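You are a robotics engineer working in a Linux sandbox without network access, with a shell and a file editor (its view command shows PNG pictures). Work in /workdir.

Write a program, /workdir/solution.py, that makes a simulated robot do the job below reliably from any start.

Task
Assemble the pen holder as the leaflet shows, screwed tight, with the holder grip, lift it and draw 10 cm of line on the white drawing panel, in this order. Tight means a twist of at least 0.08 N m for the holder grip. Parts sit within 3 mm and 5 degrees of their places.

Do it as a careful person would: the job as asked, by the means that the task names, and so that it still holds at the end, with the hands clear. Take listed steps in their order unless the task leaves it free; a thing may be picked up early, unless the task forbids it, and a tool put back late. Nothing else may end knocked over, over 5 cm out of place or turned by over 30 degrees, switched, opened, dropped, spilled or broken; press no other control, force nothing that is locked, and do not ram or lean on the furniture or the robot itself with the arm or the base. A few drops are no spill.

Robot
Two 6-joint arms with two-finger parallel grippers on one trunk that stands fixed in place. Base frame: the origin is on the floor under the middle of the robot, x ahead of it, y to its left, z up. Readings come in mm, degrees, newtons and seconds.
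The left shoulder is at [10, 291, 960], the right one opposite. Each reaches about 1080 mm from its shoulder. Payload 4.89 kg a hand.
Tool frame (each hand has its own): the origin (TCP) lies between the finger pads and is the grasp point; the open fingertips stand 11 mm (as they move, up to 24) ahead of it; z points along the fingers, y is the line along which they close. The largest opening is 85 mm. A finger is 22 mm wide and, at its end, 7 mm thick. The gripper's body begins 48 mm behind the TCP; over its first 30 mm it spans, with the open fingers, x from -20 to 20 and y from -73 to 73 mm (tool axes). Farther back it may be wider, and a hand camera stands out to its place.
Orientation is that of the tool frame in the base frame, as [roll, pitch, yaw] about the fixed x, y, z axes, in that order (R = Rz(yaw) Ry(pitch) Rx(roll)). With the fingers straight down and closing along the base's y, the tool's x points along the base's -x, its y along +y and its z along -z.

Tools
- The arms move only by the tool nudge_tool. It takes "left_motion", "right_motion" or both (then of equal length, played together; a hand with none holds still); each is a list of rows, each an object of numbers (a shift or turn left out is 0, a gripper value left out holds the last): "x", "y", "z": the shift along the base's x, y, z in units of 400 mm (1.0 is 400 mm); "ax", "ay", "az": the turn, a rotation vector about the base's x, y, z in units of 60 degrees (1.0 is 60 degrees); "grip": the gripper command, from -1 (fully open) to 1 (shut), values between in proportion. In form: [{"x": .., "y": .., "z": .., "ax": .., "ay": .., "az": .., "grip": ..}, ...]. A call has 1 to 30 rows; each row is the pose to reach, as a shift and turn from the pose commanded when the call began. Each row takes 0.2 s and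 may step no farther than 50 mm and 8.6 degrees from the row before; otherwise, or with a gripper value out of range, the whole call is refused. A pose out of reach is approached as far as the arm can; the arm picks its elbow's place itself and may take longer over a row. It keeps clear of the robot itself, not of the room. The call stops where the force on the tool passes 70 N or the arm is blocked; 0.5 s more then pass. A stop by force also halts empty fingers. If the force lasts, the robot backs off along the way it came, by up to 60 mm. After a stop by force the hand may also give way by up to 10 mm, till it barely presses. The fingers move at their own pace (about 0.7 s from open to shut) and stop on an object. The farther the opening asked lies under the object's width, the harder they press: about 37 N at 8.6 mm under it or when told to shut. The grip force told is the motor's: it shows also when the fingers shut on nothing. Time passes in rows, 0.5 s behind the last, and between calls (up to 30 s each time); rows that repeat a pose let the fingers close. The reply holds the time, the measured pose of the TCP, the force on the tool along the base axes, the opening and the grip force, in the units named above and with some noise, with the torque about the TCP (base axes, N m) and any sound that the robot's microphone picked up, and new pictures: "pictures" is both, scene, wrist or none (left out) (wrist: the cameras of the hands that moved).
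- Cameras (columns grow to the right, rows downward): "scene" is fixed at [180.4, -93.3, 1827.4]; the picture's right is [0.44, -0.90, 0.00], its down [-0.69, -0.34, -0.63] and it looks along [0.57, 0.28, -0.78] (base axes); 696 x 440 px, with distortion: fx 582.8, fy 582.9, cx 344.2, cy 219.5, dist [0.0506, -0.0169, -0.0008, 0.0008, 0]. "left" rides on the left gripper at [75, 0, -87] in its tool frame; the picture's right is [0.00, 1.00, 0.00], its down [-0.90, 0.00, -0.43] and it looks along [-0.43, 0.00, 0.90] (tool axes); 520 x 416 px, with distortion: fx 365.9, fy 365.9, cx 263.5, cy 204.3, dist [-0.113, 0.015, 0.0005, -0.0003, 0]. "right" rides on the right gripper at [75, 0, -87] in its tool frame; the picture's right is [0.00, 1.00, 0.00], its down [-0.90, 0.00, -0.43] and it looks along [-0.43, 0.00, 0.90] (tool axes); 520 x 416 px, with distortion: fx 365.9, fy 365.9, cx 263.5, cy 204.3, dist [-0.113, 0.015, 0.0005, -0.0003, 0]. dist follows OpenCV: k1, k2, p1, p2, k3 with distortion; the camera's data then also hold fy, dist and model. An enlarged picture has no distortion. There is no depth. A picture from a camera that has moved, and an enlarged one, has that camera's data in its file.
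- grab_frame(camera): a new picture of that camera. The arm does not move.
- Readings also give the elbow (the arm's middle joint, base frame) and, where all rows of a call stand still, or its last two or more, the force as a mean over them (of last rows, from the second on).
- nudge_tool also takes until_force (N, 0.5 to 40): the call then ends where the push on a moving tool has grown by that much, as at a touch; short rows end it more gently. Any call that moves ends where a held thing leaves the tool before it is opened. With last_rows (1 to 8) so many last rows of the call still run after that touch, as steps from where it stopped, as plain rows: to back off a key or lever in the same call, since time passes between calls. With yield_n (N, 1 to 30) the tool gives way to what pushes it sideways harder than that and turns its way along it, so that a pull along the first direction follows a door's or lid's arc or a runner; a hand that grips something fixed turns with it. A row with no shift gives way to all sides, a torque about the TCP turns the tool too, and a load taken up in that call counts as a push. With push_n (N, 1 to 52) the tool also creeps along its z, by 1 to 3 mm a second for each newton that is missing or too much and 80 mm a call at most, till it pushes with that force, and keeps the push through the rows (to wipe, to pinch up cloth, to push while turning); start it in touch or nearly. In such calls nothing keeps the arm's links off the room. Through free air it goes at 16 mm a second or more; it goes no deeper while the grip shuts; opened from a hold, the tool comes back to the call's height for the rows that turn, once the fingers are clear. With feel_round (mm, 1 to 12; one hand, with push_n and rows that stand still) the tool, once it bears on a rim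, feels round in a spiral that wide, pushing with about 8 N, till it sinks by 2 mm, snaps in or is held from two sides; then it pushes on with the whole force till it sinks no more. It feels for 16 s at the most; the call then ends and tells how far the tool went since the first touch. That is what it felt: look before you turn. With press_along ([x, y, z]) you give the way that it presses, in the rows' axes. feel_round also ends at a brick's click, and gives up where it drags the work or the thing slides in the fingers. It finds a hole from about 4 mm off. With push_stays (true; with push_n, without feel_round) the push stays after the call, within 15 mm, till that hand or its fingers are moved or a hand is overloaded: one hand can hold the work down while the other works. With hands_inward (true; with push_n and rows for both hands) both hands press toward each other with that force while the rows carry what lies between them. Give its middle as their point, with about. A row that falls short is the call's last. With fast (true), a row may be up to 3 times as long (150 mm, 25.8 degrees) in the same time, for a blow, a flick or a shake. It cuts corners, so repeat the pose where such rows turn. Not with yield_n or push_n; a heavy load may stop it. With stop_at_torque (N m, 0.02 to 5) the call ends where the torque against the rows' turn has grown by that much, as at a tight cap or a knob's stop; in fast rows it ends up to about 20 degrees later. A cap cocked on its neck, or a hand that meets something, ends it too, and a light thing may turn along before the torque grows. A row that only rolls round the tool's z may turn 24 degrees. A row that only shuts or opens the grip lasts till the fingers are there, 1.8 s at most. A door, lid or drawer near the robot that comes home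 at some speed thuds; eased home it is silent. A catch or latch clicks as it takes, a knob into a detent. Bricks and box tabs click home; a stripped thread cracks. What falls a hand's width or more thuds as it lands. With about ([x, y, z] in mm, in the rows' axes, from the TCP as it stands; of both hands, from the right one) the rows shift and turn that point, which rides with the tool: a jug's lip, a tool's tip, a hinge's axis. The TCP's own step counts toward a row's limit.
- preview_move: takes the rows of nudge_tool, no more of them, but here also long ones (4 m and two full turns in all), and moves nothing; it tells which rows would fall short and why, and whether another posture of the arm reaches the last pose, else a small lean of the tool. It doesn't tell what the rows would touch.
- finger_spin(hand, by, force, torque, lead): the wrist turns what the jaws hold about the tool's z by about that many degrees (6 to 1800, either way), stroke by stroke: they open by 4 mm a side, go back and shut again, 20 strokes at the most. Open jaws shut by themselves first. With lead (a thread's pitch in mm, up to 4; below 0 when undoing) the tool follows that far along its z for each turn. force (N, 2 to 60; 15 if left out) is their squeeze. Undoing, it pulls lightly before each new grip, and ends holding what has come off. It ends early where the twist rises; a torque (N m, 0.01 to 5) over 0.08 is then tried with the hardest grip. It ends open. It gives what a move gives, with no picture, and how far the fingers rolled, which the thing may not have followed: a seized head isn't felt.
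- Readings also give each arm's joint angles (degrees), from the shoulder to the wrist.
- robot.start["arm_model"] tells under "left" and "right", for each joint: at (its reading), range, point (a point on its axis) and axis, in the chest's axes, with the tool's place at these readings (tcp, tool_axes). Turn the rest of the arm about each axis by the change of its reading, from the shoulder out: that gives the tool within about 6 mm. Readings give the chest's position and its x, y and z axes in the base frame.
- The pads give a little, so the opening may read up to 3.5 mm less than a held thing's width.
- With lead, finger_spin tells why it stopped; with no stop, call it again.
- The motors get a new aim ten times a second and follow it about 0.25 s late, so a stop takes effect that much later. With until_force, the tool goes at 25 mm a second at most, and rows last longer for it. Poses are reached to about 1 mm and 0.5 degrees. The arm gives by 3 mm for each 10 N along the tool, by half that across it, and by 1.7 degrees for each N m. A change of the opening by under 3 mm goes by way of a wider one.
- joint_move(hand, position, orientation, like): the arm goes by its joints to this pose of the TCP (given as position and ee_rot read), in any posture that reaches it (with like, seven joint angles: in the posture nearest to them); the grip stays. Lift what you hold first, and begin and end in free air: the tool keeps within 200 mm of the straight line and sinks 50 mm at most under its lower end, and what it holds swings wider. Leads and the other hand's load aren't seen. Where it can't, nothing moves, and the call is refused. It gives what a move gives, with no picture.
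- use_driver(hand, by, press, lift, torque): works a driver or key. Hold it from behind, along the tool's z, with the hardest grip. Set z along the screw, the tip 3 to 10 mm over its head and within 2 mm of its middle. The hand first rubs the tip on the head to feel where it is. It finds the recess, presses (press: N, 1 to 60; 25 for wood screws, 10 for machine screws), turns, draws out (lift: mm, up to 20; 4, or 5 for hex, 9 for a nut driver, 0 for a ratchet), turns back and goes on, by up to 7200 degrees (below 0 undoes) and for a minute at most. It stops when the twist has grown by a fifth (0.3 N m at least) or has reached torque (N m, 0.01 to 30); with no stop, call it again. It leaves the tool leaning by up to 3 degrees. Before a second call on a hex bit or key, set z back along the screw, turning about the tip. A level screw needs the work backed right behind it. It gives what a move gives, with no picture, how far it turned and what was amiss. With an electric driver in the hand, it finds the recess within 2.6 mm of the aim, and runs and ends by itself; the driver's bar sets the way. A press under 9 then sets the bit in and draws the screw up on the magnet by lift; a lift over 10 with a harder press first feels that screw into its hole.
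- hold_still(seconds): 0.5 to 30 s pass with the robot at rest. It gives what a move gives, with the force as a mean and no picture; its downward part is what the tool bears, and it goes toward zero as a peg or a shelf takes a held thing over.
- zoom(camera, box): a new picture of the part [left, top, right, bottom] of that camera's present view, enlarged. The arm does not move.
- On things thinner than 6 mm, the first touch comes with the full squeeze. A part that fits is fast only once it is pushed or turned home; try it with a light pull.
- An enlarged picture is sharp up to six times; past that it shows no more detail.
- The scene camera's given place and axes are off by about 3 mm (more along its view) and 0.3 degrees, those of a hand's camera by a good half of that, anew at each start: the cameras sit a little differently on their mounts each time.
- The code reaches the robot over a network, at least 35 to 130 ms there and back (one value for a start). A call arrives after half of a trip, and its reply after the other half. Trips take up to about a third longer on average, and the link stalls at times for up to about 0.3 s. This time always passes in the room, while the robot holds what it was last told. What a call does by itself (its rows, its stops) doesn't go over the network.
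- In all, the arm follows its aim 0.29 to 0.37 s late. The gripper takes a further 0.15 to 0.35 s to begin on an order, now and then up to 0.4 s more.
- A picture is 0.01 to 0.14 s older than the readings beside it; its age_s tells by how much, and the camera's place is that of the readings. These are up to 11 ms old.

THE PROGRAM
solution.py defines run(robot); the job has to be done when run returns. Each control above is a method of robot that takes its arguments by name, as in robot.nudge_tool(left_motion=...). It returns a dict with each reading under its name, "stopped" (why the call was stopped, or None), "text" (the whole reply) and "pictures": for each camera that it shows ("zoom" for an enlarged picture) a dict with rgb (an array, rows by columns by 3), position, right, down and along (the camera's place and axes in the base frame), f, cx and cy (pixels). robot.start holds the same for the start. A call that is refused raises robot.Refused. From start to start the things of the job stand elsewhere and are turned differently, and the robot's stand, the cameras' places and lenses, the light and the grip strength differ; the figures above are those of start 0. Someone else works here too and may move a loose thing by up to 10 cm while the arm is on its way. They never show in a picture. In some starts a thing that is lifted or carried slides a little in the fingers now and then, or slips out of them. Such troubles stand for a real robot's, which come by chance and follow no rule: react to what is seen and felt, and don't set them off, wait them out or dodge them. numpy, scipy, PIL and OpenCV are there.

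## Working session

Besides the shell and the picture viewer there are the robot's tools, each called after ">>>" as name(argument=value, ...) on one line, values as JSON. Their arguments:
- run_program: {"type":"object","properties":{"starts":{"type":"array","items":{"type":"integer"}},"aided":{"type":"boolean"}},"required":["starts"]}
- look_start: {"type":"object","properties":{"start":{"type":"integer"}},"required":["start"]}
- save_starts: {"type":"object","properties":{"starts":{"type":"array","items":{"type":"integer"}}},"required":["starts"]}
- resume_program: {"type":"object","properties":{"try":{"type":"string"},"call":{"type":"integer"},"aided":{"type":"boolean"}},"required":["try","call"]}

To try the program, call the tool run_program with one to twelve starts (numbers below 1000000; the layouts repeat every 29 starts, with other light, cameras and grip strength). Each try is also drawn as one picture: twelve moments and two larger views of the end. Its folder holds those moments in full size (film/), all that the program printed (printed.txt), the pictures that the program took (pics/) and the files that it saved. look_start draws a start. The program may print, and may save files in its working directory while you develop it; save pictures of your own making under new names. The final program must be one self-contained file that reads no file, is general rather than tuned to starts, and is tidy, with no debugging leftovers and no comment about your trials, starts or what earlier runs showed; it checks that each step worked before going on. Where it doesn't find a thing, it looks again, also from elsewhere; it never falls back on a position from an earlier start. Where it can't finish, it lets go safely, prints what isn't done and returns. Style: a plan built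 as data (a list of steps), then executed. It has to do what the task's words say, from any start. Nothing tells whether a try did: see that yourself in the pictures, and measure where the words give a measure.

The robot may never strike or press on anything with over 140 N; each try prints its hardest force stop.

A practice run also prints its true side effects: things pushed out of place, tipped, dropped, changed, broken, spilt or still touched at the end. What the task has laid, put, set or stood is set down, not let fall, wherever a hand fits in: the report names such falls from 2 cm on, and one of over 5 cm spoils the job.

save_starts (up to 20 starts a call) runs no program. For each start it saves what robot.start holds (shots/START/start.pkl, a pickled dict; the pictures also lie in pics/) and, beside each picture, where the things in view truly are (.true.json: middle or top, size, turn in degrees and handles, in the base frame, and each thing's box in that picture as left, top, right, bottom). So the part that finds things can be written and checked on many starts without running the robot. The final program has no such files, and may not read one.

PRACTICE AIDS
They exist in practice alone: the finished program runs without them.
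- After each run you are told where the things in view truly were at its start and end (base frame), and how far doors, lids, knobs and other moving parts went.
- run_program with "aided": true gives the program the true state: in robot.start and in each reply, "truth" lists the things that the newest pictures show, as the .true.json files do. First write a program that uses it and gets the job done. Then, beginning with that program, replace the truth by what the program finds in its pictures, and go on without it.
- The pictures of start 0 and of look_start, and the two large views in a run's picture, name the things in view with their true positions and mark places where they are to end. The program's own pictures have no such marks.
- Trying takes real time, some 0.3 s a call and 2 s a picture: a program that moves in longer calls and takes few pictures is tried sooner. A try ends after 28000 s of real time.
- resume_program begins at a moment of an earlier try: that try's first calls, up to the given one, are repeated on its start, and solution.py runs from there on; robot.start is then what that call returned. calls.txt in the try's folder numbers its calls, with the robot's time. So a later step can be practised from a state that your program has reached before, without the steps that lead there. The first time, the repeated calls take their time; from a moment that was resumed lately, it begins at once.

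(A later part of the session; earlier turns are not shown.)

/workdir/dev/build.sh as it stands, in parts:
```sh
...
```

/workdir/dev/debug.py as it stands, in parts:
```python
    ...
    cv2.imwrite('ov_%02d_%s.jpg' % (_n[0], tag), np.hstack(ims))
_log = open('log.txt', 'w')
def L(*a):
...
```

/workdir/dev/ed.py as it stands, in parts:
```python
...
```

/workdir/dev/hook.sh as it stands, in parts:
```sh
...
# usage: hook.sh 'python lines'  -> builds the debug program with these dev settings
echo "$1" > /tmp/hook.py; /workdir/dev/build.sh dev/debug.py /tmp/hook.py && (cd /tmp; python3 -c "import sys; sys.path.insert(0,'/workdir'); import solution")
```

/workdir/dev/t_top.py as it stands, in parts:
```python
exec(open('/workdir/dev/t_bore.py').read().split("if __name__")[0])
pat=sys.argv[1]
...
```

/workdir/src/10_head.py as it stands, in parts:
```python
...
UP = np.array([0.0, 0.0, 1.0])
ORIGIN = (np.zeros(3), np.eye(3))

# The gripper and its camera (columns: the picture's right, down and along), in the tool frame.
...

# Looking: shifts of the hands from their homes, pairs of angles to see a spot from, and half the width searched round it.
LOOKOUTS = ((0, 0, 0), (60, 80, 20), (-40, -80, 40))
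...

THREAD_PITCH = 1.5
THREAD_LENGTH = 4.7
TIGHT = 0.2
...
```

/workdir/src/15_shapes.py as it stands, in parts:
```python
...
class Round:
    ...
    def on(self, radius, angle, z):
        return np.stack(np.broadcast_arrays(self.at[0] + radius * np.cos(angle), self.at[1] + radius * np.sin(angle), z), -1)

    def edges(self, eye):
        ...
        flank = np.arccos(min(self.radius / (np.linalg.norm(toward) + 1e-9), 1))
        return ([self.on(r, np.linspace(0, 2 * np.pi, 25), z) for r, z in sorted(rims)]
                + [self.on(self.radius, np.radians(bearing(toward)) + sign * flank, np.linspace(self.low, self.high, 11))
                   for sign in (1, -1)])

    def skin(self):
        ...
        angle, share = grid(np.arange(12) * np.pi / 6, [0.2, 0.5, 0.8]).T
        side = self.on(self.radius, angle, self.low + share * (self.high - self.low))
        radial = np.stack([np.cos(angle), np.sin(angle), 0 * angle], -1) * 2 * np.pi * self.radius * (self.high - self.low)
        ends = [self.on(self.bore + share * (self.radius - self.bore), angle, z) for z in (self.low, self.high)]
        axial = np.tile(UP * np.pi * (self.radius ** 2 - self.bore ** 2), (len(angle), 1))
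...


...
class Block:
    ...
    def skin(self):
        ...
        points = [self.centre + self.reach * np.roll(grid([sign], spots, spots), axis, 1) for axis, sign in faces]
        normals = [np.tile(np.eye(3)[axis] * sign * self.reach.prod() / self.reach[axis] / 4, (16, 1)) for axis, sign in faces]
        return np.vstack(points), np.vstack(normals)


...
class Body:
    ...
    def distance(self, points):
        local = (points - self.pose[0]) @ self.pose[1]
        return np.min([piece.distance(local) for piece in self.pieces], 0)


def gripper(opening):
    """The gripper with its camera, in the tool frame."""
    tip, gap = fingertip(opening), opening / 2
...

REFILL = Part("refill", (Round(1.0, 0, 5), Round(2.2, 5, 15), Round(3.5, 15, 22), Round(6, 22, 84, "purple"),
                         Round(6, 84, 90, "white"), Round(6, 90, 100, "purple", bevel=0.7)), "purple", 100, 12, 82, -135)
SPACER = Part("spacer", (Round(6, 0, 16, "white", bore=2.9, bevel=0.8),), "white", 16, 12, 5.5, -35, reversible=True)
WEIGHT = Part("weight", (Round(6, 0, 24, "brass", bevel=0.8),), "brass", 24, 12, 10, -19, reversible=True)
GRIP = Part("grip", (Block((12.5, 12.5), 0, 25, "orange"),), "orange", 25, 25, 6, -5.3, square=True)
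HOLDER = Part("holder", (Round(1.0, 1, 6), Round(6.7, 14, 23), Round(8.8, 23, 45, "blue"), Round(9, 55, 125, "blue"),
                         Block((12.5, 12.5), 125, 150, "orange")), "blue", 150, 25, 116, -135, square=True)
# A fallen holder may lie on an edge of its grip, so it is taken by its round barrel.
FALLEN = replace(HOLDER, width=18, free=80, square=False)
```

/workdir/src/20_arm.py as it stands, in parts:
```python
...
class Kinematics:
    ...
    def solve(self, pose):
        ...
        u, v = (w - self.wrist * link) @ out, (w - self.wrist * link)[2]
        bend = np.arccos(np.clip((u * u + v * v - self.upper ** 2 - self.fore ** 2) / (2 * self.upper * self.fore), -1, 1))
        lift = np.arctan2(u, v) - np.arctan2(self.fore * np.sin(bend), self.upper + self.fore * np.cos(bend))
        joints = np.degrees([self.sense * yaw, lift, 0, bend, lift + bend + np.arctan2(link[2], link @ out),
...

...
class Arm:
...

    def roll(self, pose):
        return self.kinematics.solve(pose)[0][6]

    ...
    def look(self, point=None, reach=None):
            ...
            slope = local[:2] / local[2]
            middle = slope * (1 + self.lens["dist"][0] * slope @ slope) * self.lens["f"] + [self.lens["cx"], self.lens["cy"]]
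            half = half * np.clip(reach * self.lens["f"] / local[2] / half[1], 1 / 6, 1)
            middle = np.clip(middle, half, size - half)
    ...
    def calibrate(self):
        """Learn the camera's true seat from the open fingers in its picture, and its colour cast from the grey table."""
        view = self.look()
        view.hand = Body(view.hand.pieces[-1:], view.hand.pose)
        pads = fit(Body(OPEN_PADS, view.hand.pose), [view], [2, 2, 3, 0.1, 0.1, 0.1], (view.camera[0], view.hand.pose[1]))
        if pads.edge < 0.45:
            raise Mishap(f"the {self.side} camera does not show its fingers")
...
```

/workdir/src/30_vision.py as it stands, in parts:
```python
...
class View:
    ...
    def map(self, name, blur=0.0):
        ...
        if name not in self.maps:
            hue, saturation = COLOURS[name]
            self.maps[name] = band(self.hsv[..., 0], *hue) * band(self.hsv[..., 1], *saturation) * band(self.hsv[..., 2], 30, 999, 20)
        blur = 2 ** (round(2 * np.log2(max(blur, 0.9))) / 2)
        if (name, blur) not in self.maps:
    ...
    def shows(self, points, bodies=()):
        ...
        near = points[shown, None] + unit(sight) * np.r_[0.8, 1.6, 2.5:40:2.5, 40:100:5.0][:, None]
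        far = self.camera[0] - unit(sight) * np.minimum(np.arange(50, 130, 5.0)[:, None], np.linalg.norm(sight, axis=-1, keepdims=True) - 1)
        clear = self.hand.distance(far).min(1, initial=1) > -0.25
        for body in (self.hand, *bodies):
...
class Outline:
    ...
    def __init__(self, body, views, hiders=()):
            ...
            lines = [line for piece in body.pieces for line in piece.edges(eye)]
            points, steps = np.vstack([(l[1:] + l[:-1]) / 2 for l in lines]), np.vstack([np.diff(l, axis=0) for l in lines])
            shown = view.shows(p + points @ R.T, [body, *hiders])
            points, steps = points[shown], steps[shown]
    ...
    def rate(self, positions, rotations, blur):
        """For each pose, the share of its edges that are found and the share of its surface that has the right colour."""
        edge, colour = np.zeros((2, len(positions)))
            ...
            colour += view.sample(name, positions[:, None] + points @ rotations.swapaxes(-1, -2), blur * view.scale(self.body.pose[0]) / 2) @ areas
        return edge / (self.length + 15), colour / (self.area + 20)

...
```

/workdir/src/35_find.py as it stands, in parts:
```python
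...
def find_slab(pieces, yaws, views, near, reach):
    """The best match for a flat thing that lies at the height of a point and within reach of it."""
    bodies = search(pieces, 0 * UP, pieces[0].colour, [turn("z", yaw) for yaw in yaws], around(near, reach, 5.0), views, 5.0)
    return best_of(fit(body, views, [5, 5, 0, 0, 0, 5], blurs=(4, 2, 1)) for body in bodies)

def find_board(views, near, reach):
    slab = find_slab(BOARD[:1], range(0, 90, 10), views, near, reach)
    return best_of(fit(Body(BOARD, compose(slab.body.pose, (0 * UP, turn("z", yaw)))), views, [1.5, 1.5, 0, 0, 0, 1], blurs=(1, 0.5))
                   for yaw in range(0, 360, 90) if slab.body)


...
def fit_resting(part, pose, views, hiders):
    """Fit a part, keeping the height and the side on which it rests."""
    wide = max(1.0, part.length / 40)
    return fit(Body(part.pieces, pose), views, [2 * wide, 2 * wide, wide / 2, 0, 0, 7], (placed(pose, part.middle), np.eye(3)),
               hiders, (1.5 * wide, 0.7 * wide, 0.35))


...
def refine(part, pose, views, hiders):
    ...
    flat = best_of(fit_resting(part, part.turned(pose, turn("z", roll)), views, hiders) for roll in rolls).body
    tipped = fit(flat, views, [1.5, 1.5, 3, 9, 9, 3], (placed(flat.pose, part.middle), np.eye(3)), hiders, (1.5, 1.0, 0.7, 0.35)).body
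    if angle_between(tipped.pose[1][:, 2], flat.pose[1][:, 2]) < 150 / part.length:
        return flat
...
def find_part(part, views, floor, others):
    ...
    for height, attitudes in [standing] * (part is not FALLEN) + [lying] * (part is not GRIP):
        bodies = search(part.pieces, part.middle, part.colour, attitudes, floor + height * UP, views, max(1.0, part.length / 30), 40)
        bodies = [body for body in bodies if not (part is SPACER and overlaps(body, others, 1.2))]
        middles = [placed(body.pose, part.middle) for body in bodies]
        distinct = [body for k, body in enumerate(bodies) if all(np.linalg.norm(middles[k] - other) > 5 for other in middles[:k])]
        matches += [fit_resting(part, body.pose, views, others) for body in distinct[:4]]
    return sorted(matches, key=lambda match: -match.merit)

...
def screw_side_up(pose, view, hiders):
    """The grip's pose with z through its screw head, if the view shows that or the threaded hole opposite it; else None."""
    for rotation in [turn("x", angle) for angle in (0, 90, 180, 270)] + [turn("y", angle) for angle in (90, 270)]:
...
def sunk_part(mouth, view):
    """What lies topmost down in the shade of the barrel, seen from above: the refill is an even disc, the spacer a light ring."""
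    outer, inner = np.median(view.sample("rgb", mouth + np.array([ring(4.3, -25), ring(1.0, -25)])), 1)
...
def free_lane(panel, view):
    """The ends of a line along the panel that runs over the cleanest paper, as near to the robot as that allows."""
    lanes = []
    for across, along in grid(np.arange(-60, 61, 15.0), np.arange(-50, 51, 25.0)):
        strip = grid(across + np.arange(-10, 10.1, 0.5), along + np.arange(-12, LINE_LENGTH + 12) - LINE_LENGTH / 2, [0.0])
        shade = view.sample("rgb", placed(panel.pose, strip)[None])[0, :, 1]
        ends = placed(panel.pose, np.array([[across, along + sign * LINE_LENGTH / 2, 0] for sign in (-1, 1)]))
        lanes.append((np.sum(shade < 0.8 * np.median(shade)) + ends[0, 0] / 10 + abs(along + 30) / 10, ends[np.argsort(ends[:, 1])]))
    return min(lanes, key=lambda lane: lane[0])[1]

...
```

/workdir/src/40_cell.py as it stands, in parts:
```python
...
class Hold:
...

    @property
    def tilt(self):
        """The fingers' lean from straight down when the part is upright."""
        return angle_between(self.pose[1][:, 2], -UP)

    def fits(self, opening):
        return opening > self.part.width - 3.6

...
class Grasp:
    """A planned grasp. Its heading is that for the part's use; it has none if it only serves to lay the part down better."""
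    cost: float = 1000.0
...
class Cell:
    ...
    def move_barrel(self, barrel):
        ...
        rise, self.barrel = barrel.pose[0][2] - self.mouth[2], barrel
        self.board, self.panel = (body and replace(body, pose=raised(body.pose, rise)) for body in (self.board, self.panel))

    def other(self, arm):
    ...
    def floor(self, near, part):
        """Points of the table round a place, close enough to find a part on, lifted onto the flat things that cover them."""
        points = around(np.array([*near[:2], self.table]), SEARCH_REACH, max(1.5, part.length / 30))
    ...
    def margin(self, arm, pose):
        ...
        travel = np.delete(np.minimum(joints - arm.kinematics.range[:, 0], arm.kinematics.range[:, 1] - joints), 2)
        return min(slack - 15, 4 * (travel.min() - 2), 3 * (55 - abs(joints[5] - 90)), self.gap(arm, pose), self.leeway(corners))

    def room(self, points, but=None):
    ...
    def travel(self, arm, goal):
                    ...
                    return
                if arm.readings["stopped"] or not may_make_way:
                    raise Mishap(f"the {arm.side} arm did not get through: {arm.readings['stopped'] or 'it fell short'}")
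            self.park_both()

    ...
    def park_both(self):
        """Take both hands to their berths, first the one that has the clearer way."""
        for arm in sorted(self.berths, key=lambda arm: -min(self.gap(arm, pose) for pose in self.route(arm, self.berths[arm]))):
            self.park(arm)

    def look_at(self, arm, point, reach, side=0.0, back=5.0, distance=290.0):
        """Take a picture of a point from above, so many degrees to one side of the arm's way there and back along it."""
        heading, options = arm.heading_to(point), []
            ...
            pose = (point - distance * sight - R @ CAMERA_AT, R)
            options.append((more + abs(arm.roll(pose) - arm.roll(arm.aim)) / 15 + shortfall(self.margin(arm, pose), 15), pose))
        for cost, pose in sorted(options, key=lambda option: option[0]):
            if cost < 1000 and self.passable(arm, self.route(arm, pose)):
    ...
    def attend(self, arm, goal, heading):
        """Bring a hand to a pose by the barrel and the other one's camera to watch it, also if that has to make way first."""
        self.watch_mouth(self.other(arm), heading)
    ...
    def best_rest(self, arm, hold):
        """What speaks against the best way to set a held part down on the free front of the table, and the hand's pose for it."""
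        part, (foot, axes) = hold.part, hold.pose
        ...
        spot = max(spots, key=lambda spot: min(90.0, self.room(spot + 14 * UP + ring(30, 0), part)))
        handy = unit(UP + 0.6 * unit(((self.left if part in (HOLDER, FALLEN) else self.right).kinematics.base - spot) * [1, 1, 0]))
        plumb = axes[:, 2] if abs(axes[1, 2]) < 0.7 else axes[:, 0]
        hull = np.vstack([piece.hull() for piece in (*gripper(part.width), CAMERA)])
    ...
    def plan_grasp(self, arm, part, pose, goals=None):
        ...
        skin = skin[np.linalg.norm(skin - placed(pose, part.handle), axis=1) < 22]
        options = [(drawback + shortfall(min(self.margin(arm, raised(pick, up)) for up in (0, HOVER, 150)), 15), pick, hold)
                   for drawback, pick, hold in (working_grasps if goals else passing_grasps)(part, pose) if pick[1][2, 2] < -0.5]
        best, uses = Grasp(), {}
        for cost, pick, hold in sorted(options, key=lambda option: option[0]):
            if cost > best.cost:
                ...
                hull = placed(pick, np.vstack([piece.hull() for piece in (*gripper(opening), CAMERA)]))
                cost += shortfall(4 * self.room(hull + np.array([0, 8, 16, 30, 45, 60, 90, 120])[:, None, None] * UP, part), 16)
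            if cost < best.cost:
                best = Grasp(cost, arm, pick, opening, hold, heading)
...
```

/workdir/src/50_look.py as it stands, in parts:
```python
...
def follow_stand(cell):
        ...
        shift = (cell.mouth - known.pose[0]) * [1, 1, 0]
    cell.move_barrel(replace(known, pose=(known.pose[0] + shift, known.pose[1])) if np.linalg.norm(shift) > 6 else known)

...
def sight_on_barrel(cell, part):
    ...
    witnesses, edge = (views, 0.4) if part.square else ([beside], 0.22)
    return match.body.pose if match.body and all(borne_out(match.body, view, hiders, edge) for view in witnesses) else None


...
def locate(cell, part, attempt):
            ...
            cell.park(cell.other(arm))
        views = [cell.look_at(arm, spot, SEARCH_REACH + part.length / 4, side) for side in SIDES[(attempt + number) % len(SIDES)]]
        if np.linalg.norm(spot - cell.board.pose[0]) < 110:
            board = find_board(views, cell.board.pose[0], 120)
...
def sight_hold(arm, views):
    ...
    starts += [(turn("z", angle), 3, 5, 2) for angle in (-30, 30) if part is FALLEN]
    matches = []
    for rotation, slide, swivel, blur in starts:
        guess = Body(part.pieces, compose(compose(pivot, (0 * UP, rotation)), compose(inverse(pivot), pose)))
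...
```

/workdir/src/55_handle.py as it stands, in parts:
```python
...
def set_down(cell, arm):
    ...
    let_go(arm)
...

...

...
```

```bash
cd /workdir && rm -rf /tmp/src_before && cp -r src /tmp/src_before && cp solution.py /tmp/sol_before.py && cat > /tmp/e4.py <<'E'
import sys; sys.path.insert(0,'/workdir/dev')
from ed import *
f='src/10_head.py'
sub(f,'ORIGIN = (np.zeros(3), np.eye(3))\n','')
sub(f,"# Looking: shifts of the hands from their homes, pairs of angles to see a spot from, and half the width searched round it.",
      "# Looking: shifts of the hands from their homes, pairs of angles to see a spot from, and how far round it to search.")
sub(f,'''THREAD_PITCH = 1.5
''','''# The grip's thread, the twist (N m) that counts as tight, and the line as drawn and as it must at least be measured.
THREAD_PITCH = 1.5
''')
f='src/15_shapes.py'
sub(f,'''        return np.stack(np.broadcast_arrays(self.at[0] + radius * np.cos(angle), self.at[1] + radius * np.sin(angle), z), -1)
''','''        x, y = self.at[0] + radius * np.cos(angle), self.at[1] + radius * np.sin(angle)
        return np.stack(np.broadcast_arrays(x, y, z), -1)
''')
sub(f,'''        return ([self.on(r, np.linspace(0, 2 * np.pi, 25), z) for r, z in sorted(rims)]
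                + [self.on(self.radius, np.radians(bearing(toward)) + sign * flank, np.linspace(self.low, self.high, 11))
                   for sign in (1, -1)])
''','''        heights = np.linspace(self.low, self.high, 11)
        return ([self.on(r, np.linspace(0, 2 * np.pi, 25), z) for r, z in sorted(rims)]
                + [self.on(self.radius, np.radians(bearing(toward)) + sign * flank, heights) for sign in (1, -1)])
''')
sub(f,'''        side = self.on(self.radius, angle, self.low + share * (self.high - self.low))
        radial = np.stack([np.cos(angle), np.sin(angle), 0 * angle], -1) * 2 * np.pi * self.radius * (self.high - self.low)
''','''        height = self.high - self.low
        side = self.on(self.radius, angle, self.low + share * height)
        radial = np.stack([np.cos(angle), np.sin(angle), 0 * angle], -1) * 2 * np.pi * self.radius * height
''')
sub(f,'''        normals = [np.tile(np.eye(3)[axis] * sign * self.reach.prod() / self.reach[axis] / 4, (16, 1)) for axis, sign in faces]
''','''        areas = np.diag(self.reach.prod() / self.reach / 4)
        normals = [np.tile(sign * areas[axis], (16, 1)) for axis, sign in faces]
''')
between(f,'REFILL = Part("refill"','# A fallen holder','''REFILL = Part("refill", (Round(1.0, 0, 5), Round(2.2, 5, 15), Round(3.5, 15, 22), Round(6, 22, 84, "purple"),
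                         Round(6, 84, 90, "white"), Round(6, 90, 100, "purple", bevel=0.7)),
              "purple", length=100, width=12, free=82, seat=-135)
SPACER = Part("spacer", (Round(6, 0, 16, "white", bore=2.9, bevel=0.8),),
              "white", length=16, width=12, free=5.5, seat=-35, reversible=True)
WEIGHT = Part("weight", (Round(6, 0, 24, "brass", bevel=0.8),),
              "brass", length=24, width=12, free=10, seat=-19, reversible=True)
GRIP = Part("grip", (Block((12.5, 12.5), 0, 25, "orange"),),
            "orange", length=25, width=25, free=6, seat=-5.3, square=True)
HOLDER = Part("holder", (Round(1.0, 1, 6), Round(6.7, 14, 23), Round(8.8, 23, 45, "blue"), Round(9, 55, 125, "blue"),
                         Block((12.5, 12.5), 125, 150, "orange")),
              "blue", length=150, width=25, free=116, seat=-135, square=True)
''')
f='src/20_arm.py'
sub(f,'''        bend = np.arccos(np.clip((u * u + v * v - self.upper ** 2 - self.fore ** 2) / (2 * self.upper * self.fore), -1, 1))
''','''        cosine = (u * u + v * v - self.upper ** 2 - self.fore ** 2) / (2 * self.upper * self.fore)
        bend = np.arccos(np.clip(cosine, -1, 1))
''')
sub(f,'''    @property
    def force(self):
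        return np.array(self.readings[self.side + "_wrist_force"])

''','')
sub(f,'''            middle = slope * (1 + self.lens["dist"][0] * slope @ slope) * self.lens["f"] + [self.lens["cx"], self.lens["cy"]]
''','''            distorted = slope * (1 + self.lens["dist"][0] * slope @ slope)
            middle = distorted * self.lens["f"] + [self.lens["cx"], self.lens["cy"]]
''')
sub(f,"Learn the camera's true seat from the open fingers in its picture, and its colour cast from the grey table.","Learn the camera's true seat from the open fingers in its picture, and its colour cast from the table.")
sub(f,'''        pads = fit(Body(OPEN_PADS, view.hand.pose), [view], [2, 2, 3, 0.1, 0.1, 0.1], (view.camera[0], view.hand.pose[1]))
''','''        pivot = (view.camera[0], view.hand.pose[1])
        pads = fit(Body(OPEN_PADS, view.hand.pose), [view], [2, 2, 3, 0.1, 0.1, 0.1], pivot)
''')
f='src/30_vision.py'
sub(f,'''            hue, saturation = COLOURS[name]
            self.maps[name] = band(self.hsv[..., 0], *hue) * band(self.hsv[..., 1], *saturation) * band(self.hsv[..., 2], 30, 999, 20)
''','''            (hues, saturations), (hue, saturation, value) = COLOURS[name], np.moveaxis(self.hsv, -1, 0)
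            self.maps[name] = band(hue, *hues) * band(saturation, *saturations) * band(value, 30, 999, 20)
''')
sub(f,'''        far = self.camera[0] - unit(sight) * np.minimum(np.arange(50, 130, 5.0)[:, None], np.linalg.norm(sight, axis=-1, keepdims=True) - 1)
''','''        lengths = np.linalg.norm(sight, axis=-1, keepdims=True)
        far = self.camera[0] - unit(sight) * np.minimum(np.arange(50, 130, 5.0)[:, None], lengths - 1)
''')
sub(f,'''            points, steps = np.vstack([(l[1:] + l[:-1]) / 2 for l in lines]), np.vstack([np.diff(l, axis=0) for l in lines])
''','''            points = np.vstack([(line[1:] + line[:-1]) / 2 for line in lines])
            steps = np.vstack([np.diff(line, axis=0) for line in lines])
''')
between(f,'        """For each pose, the share of its edges','        return edge / (self.length','''        """For each pose, the share of its edges that are found and of its surface that has the right colour."""
        def sample(view, name, points, width):
            moved = positions[:, None] + points @ rotations.swapaxes(-1, -2)
            return view.sample(name, moved, width * view.scale(self.body.pose[0]))

        edge, colour = np.zeros((2, len(positions)))
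        for view, points, normals, lengths in self.edges:
            edge += np.clip((sample(view, "edge", points, blur) * normals).sum(-1), -0.3, 1.0) @ lengths
        for view, points, name, areas in self.patches:
            colour += sample(view, name, points, blur / 2) @ areas
''')
f='src/35_find.py'
sub(f,'''    bodies = search(pieces, 0 * UP, pieces[0].colour, [turn("z", yaw) for yaw in yaws], around(near, reach, 5.0), views, 5.0)
''','''    attitudes = [turn("z", yaw) for yaw in yaws]
    bodies = search(pieces, 0 * UP, pieces[0].colour, attitudes, around(near, reach, 5.0), views, 5.0)
''')
sub(f,'''    return best_of(fit(Body(BOARD, compose(slab.body.pose, (0 * UP, turn("z", yaw)))), views, [1.5, 1.5, 0, 0, 0, 1], blurs=(1, 0.5))
                   for yaw in range(0, 360, 90) if slab.body)
''','''    poses = [compose(slab.body.pose, (0 * UP, turn("z", yaw))) for yaw in range(0, 360, 90) if slab.body]
    return best_of(fit(Body(BOARD, pose), views, [1.5, 1.5, 0, 0, 0, 1], blurs=(1, 0.5)) for pose in poses)
''')
sub(f,'''    wide = max(1.0, part.length / 40)
    return fit(Body(part.pieces, pose), views, [2 * wide, 2 * wide, wide / 2, 0, 0, 7], (placed(pose, part.middle), np.eye(3)),
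               hiders, (1.5 * wide, 0.7 * wide, 0.35))
''','''    wide, pivot = max(1.0, part.length / 40), (placed(pose, part.middle), np.eye(3))
    spread, blurs = [2 * wide, 2 * wide, wide / 2, 0, 0, 7], (1.5 * wide, 0.7 * wide, 0.35)
    return fit(Body(part.pieces, pose), views, spread, pivot, hiders, blurs)
''')
sub(f,'''    tipped = fit(flat, views, [1.5, 1.5, 3, 9, 9, 3], (placed(flat.pose, part.middle), np.eye(3)), hiders, (1.5, 1.0, 0.7, 0.35)).body
''','''    pivot = (placed(flat.pose, part.middle), np.eye(3))
    tipped = fit(flat, views, [1.5, 1.5, 3, 9, 9, 3], pivot, hiders, (1.5, 1.0, 0.7, 0.35)).body
''')
sub(f,'''    matches = []
    for height, attitudes in''','''    matches, blur = [], max(1.0, part.length / 30)
    for height, attitudes in''')
sub(f,"views, max(1.0, part.length / 30), 40)","views, blur, 40)")
sub(f,'''        distinct = [body for k, body in enumerate(bodies) if all(np.linalg.norm(middles[k] - other) > 5 for other in middles[:k])]
''','''        distinct = [body for k, body in enumerate(bodies)
                    if all(np.linalg.norm(middles[k] - other) > 5 for other in middles[:k])]
''')
sub(f,"The grip's pose with z through its screw head, if the view shows that or the threaded hole opposite it; else None.","The grip's pose with z through its screw head, if the view shows that or the threaded hole opposite it.")
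sub(f,"What lies topmost down in the shade of the barrel, seen from above: the refill is an even disc, the spacer a light ring.","What lies topmost down in the barrel, seen from above: the refill is an even disc, the spacer a light ring.")
sub(f,'''    lanes = []
    for across, along in''','''    lanes, lengthwise = [], np.arange(-12, LINE_LENGTH + 12) - LINE_LENGTH / 2
    for across, along in''')
sub(f,"along + np.arange(-12, LINE_LENGTH + 12) - LINE_LENGTH / 2, [0.0])","along + lengthwise, [0.0])")
sub(f,'''        lanes.append((np.sum(shade < 0.8 * np.median(shade)) + ends[0, 0] / 10 + abs(along + 30) / 10, ends[np.argsort(ends[:, 1])]))
''','''        marks = np.sum(shade < 0.8 * np.median(shade))
        lanes.append((marks + ends[0, 0] / 10 + abs(along + 30) / 10, ends[np.argsort(ends[:, 1])]))
''')
f='src/40_cell.py'
sub(f,"A planned grasp. Its heading is that for the part's use; it has none if it only serves to lay the part down better.","A planned grasp, with the heading for the part's use; with none, it serves to lay the part down better.")
sub(f,'''        self.board, self.panel = (body and replace(body, pose=raised(body.pose, rise)) for body in (self.board, self.panel))
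''','''        self.board, self.panel = (body and body.shifted(rise * UP) for body in (self.board, self.panel))
''')
sub('src/15_shapes.py','''        return np.min([piece.distance(local) for piece in self.pieces], 0)
''','''        return np.min([piece.distance(local) for piece in self.pieces], 0)

    def shifted(self, shift):
        return Body(self.pieces, (self.pose[0] + shift, self.pose[1]))
''')
sub(f,"Points of the table round a place, close enough to find a part on, lifted onto the flat things that cover them.","Points round a place on which to look for a part: on the table, or on the flat things that cover it.")
sub(f,'''        return min(slack - 15, 4 * (travel.min() - 2), 3 * (55 - abs(joints[5] - 90)), self.gap(arm, pose), self.leeway(corners))
''','''        wrist = 55 - abs(joints[5] - 90)
        return min(slack - 15, 4 * (travel.min() - 2), 3 * wrist, self.gap(arm, pose), self.leeway(corners))
''')
sub(f,'''                if arm.readings["stopped"] or not may_make_way:
                    raise Mishap(f"the {arm.side} arm did not get through: {arm.readings['stopped'] or 'it fell short'}")
''','''                stop = arm.readings["stopped"]
                if stop or not may_make_way:
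                    raise Mishap(f"the {arm.side} arm did not get through: {stop or 'it fell short'}")
''')
sub(f,'''        for arm in sorted(self.berths, key=lambda arm: -min(self.gap(arm, pose) for pose in self.route(arm, self.berths[arm]))):
''','''        gaps = {arm: min(self.gap(arm, pose) for pose in self.route(arm, berth)) for arm, berth in self.berths.items()}
        for arm in sorted(gaps, key=lambda arm: -gaps[arm]):
''')
sub(f,"Take a picture of a point from above, so many degrees to one side of the arm's way there and back along it.","Take a picture of a point from above, so many degrees aside from the arm's way there and back along it.")
sub(f,'''            options.append((more + abs(arm.roll(pose) - arm.roll(arm.aim)) / 15 + shortfall(self.margin(arm, pose), 15), pose))
''','''            rolling = abs(arm.roll(pose) - arm.roll(arm.aim))
            options.append((more + rolling / 15 + shortfall(self.margin(arm, pose), 15), pose))
''')
sub(f,"Bring a hand to a pose by the barrel and the other one's camera to watch it, also if that has to make way first.","Bring a hand to a pose by the barrel and the other one to watch it, also if that has to make way first.")
sub(f,"What speaks against the best way to set a held part down on the free front of the table, and the hand's pose for it.","What speaks against the best way to set a held part on the table's free front, and the hand's pose for it.")
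sub(f,'''        handy = unit(UP + 0.6 * unit(((self.left if part in (HOLDER, FALLEN) else self.right).kinematics.base - spot) * [1, 1, 0]))
''','''        user = self.left if part in (HOLDER, FALLEN) else self.right
        handy = unit(UP + 0.6 * unit((user.kinematics.base - spot) * [1, 1, 0]))
''')
sub(f,'''        options = [(drawback + shortfall(min(self.margin(arm, raised(pick, up)) for up in (0, HOVER, 150)), 15), pick, hold)
                   for drawback, pick, hold in (working_grasps if goals else passing_grasps)(part, pose) if pick[1][2, 2] < -0.5]
        best, uses = Grasp(), {}
''','''        options, best, uses = [], Grasp(), {}
        for drawback, pick, hold in (working_grasps if goals else passing_grasps)(part, pose):
            if pick[1][2, 2] < -0.5:
                margin = min(self.margin(arm, raised(pick, up)) for up in (0, HOVER, 150))
                options.append((drawback + shortfall(margin, 15), pick, hold))
''')
sub(f,'''                cost += shortfall(4 * self.room(hull + np.array([0, 8, 16, 30, 45, 60, 90, 120])[:, None, None] * UP, part), 16)
''','''                swept = hull + np.array([0, 8, 16, 30, 45, 60, 90, 120])[:, None, None] * UP
                cost += shortfall(4 * self.room(swept, part), 16)
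''')
f='src/50_look.py'
sub(f,"cell.move_barrel(replace(known, pose=(known.pose[0] + shift, known.pose[1])) if np.linalg.norm(shift) > 6 else known)","cell.move_barrel(known.shifted(shift) if np.linalg.norm(shift) > 6 else known)")
sub(f,'''    return match.body.pose if match.body and all(borne_out(match.body, view, hiders, edge) for view in witnesses) else None
''','''    if match.body and all(borne_out(match.body, view, hiders, edge) for view in witnesses):
        return match.body.pose
    return None
''')
sub(f,'''        views = [cell.look_at(arm, spot, SEARCH_REACH + part.length / 4, side) for side in SIDES[(attempt + number) % len(SIDES)]]
''','''        sides = SIDES[(attempt + number) % len(SIDES)]
        views = [cell.look_at(arm, spot, SEARCH_REACH + part.length / 4, side) for side in sides]
''')
f='src/55_handle.py'
sub(f,'''            grasp = min(grasp, *(cell.plan_grasp(hand, part, pose) for hand in (arm, cell.other(arm))), key=lambda plan: plan.cost)
''','''            passing = [cell.plan_grasp(hand, part, pose) for hand in (arm, cell.other(arm))]
            grasp = min(grasp, *passing, key=lambda plan: plan.cost)
''')
sub(f,"Hold the part upright beside the mouth, and measure both in the same two pictures. Gives the heading to go on with.","Hold the part upright by the mouth, and measure both in the same pictures. Gives the heading to go on with.")
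sub(f,'''        if not sight_mouth(cell, views, [*cell.mounted(), arm.hand, Body(part.pieces, compose(arm.pose, arm.hold.pose))]):
''','''        if not sight_mouth(cell, views, [*cell.mounted(), arm.hand, Body(part.pieces, arm.load)]):
''')
sub(f,"The least tilt at which an arm can turn the grip by over a quarter, with the lowest and highest heading for that.","The least tilt at which an arm can turn the grip by over a quarter, and its lowest and highest heading.")
sub(f,"Turn on in small steps till the twist stands at the tight mark. Gives the heading reached, and whether it does.","Turn on in small steps till the grip is tight. Gives the heading reached, and whether it is.")
sub(f,'''        return np.array([*cell.mouth[:2], height + 9 + fingertip(GRIP.width) * np.cos(np.radians(tilt))]), lean(heading, tilt, False)
''','''        above = 9 + fingertip(GRIP.width) * np.cos(np.radians(tilt))
        return np.array([*cell.mouth[:2], height + above]), lean(heading, tilt, False)
''')
sub(f,'''            arm.follow([wrench(heading, False) for heading in np.linspace(yaw, start, int(abs(start - yaw) / 8) + 2)[1:]])
''','''            headings = np.linspace(yaw, start, int(abs(start - yaw) / 8) + 2)
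            arm.follow([wrench(heading, sinking=False) for heading in headings[1:]])
''')
sub(f,"Put the held holder into its stand. Held by its grip, it goes in with its square collar turned as it sat there.","Put the held holder into its stand; if held by its grip, with its square collar turned as it sat there.")
sub(f,'''        return arm.hold.hand_for(seat + height * UP, cell.best_heading(arm, arm.hold, [seat, seat + 70 * UP], headings)[1])
''','''        heading = cell.best_heading(arm, arm.hold, [seat, seat + 70 * UP], headings)[1]
        return arm.hold.hand_for(seat + height * UP, heading)
''')
# the held part's pose as a property
sub('src/20_arm.py','''    def roll(self, pose):
''','''    @property
    def load(self):
        """The pose of the held part."""
        return compose(self.pose, self.hold.pose)

    def roll(self, pose):
''')
import glob
for g in glob.glob('/workdir/src/[56]*.py'):
    s=open(g).read(); open(g,'w').write(s.replace('compose(arm.pose, arm.hold.pose)','arm.load'))
sub('dev/debug.py',"_log = open('log.txt', 'w')","Arm.force = property(lambda self: np.array(self.readings[self.side + '_wrist_force']))\n_log = open('log.txt', 'w')")
E
python3 /tmp/e4.py && dev/build.sh && awk 'length>120 {print FILENAME":"FNR": "$0}' src/*.py; grep -n -B3 -A3 "^# -----" solution.py | grep -c "^[0-9]*-$"; python3 - <<'E'
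import re
s=open('/workdir/solution.py').read()
print([s[:m.start()].count('\n') for m in re.finditer(r'\n\n\n\n',s)], [ (s[:m.start()].count('\n')) for m in re.finditer(r'[^\n]\n\n# ------',s)])
E
```

```text
34
[119, 473] [1094]
```

```bash
cd /workdir && python3 - <<'E'
import glob
for k,f in enumerate(sorted(glob.glob('src/*.py'))):
    s=open(f).read().strip('\n')+'\n'
    open(f,'w').write(('\n\n' if k else '')+s)
E
dev/build.sh && cat > /tmp/cmp.py <<'E'
import importlib.util,pickle,sys,numpy as np,hashlib
def load(p,n):
    sp=importlib.util.spec_from_file_location(n,p); m=importlib.util.module_from_spec(sp); sys.modules[n]=m; sp.loader.exec_module(m); return m
D=pickle.load(open('/workdir/runs/026_start65/dump.pkl','rb')); start=pickle.load(open('/workdir/shots/7/start.pkl','rb'))
def test(S):
    out=[]
    def view(d,k,side):
        v=d['views'][k]; return S.View(dict(rgb=v['rgb'],f=v['f'],cx=v['middle'][0],cy=v['middle'][1]),v['camera'],S.Body(S.gripper(v['opening']),v['hand']),d['balance'][side])
    class R: pass
    R.start=start
    d=[d for d in D if d['tag']=='pair'][0]; vs=[view(d,k,'right') for k in (0,1)]
    c=S.Cell(R); c.barrel=S.Body(S.BARREL,(d['mouth'],np.eye(3))); c.board=S.Body(S.BOARD,d['board']); c.fixtures=S.Body(S.FIXTURES,c.barrel.pose)
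    for a in (c.left,c.right): a.aim=c.berths[a]
    out.append(S.find_board(vs,d['board'][0],120).body.pose[0])
    for part in (S.REFILL,S.SPACER,S.GRIP):
        m=S.find_part(part,vs,c.floor(d['spot'],part),c.bodies())[0]; b=S.refine(part,m.body.pose,vs,c.bodies()); out+= [b.pose[0],m.edge,m.colour]
        g=c.plan_grasp(c.right,part,b.pose,[c.mouth,c.mouth+40*S.UP]); out+=[g.cost,g.pick[0]]
    g=c.plan_grasp(c.left,S.GRIP,b.pose); out+=[g.cost,g.pick[0]]
    c.move_barrel(S.Body(S.BARREL,(d['mouth']+2,np.eye(3)))); out.append(c.board.pose[0])
    out.append(S.free_lane(S.Body(S.PANEL,(d['board'][0],np.eye(3))),vs[0]).ravel())
    return np.hstack(out)
a,b=test(load('/tmp/sol_before.py','A')),test(load('/workdir/solution.py','B')); print(np.abs(a-b).max(), len(a))
E
python3 /tmp/cmp.py
```

```text
0.0 43
```

```bash
cd /workdir && cat > /tmp/e5.py <<'E'
import sys; sys.path.insert(0,'/workdir/dev')
from ed import *
sub('src/55_handle.py','''        if arm.torque[2] - rest > TIGHT:
''','''        if (twist := arm.torque[2] - rest) > TIGHT:
            print(f"The grip holds a twist of {twist:.2f} N m.")
''')
E
python3 /tmp/e5.py && dev/build.sh && (cd /tmp && python3 -c "import sys; sys.path.insert(0,'/workdir'); import solution") && grep -c "dev only" solution.py; cp solution.py /tmp/final_v1.py
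```

```text
0
```

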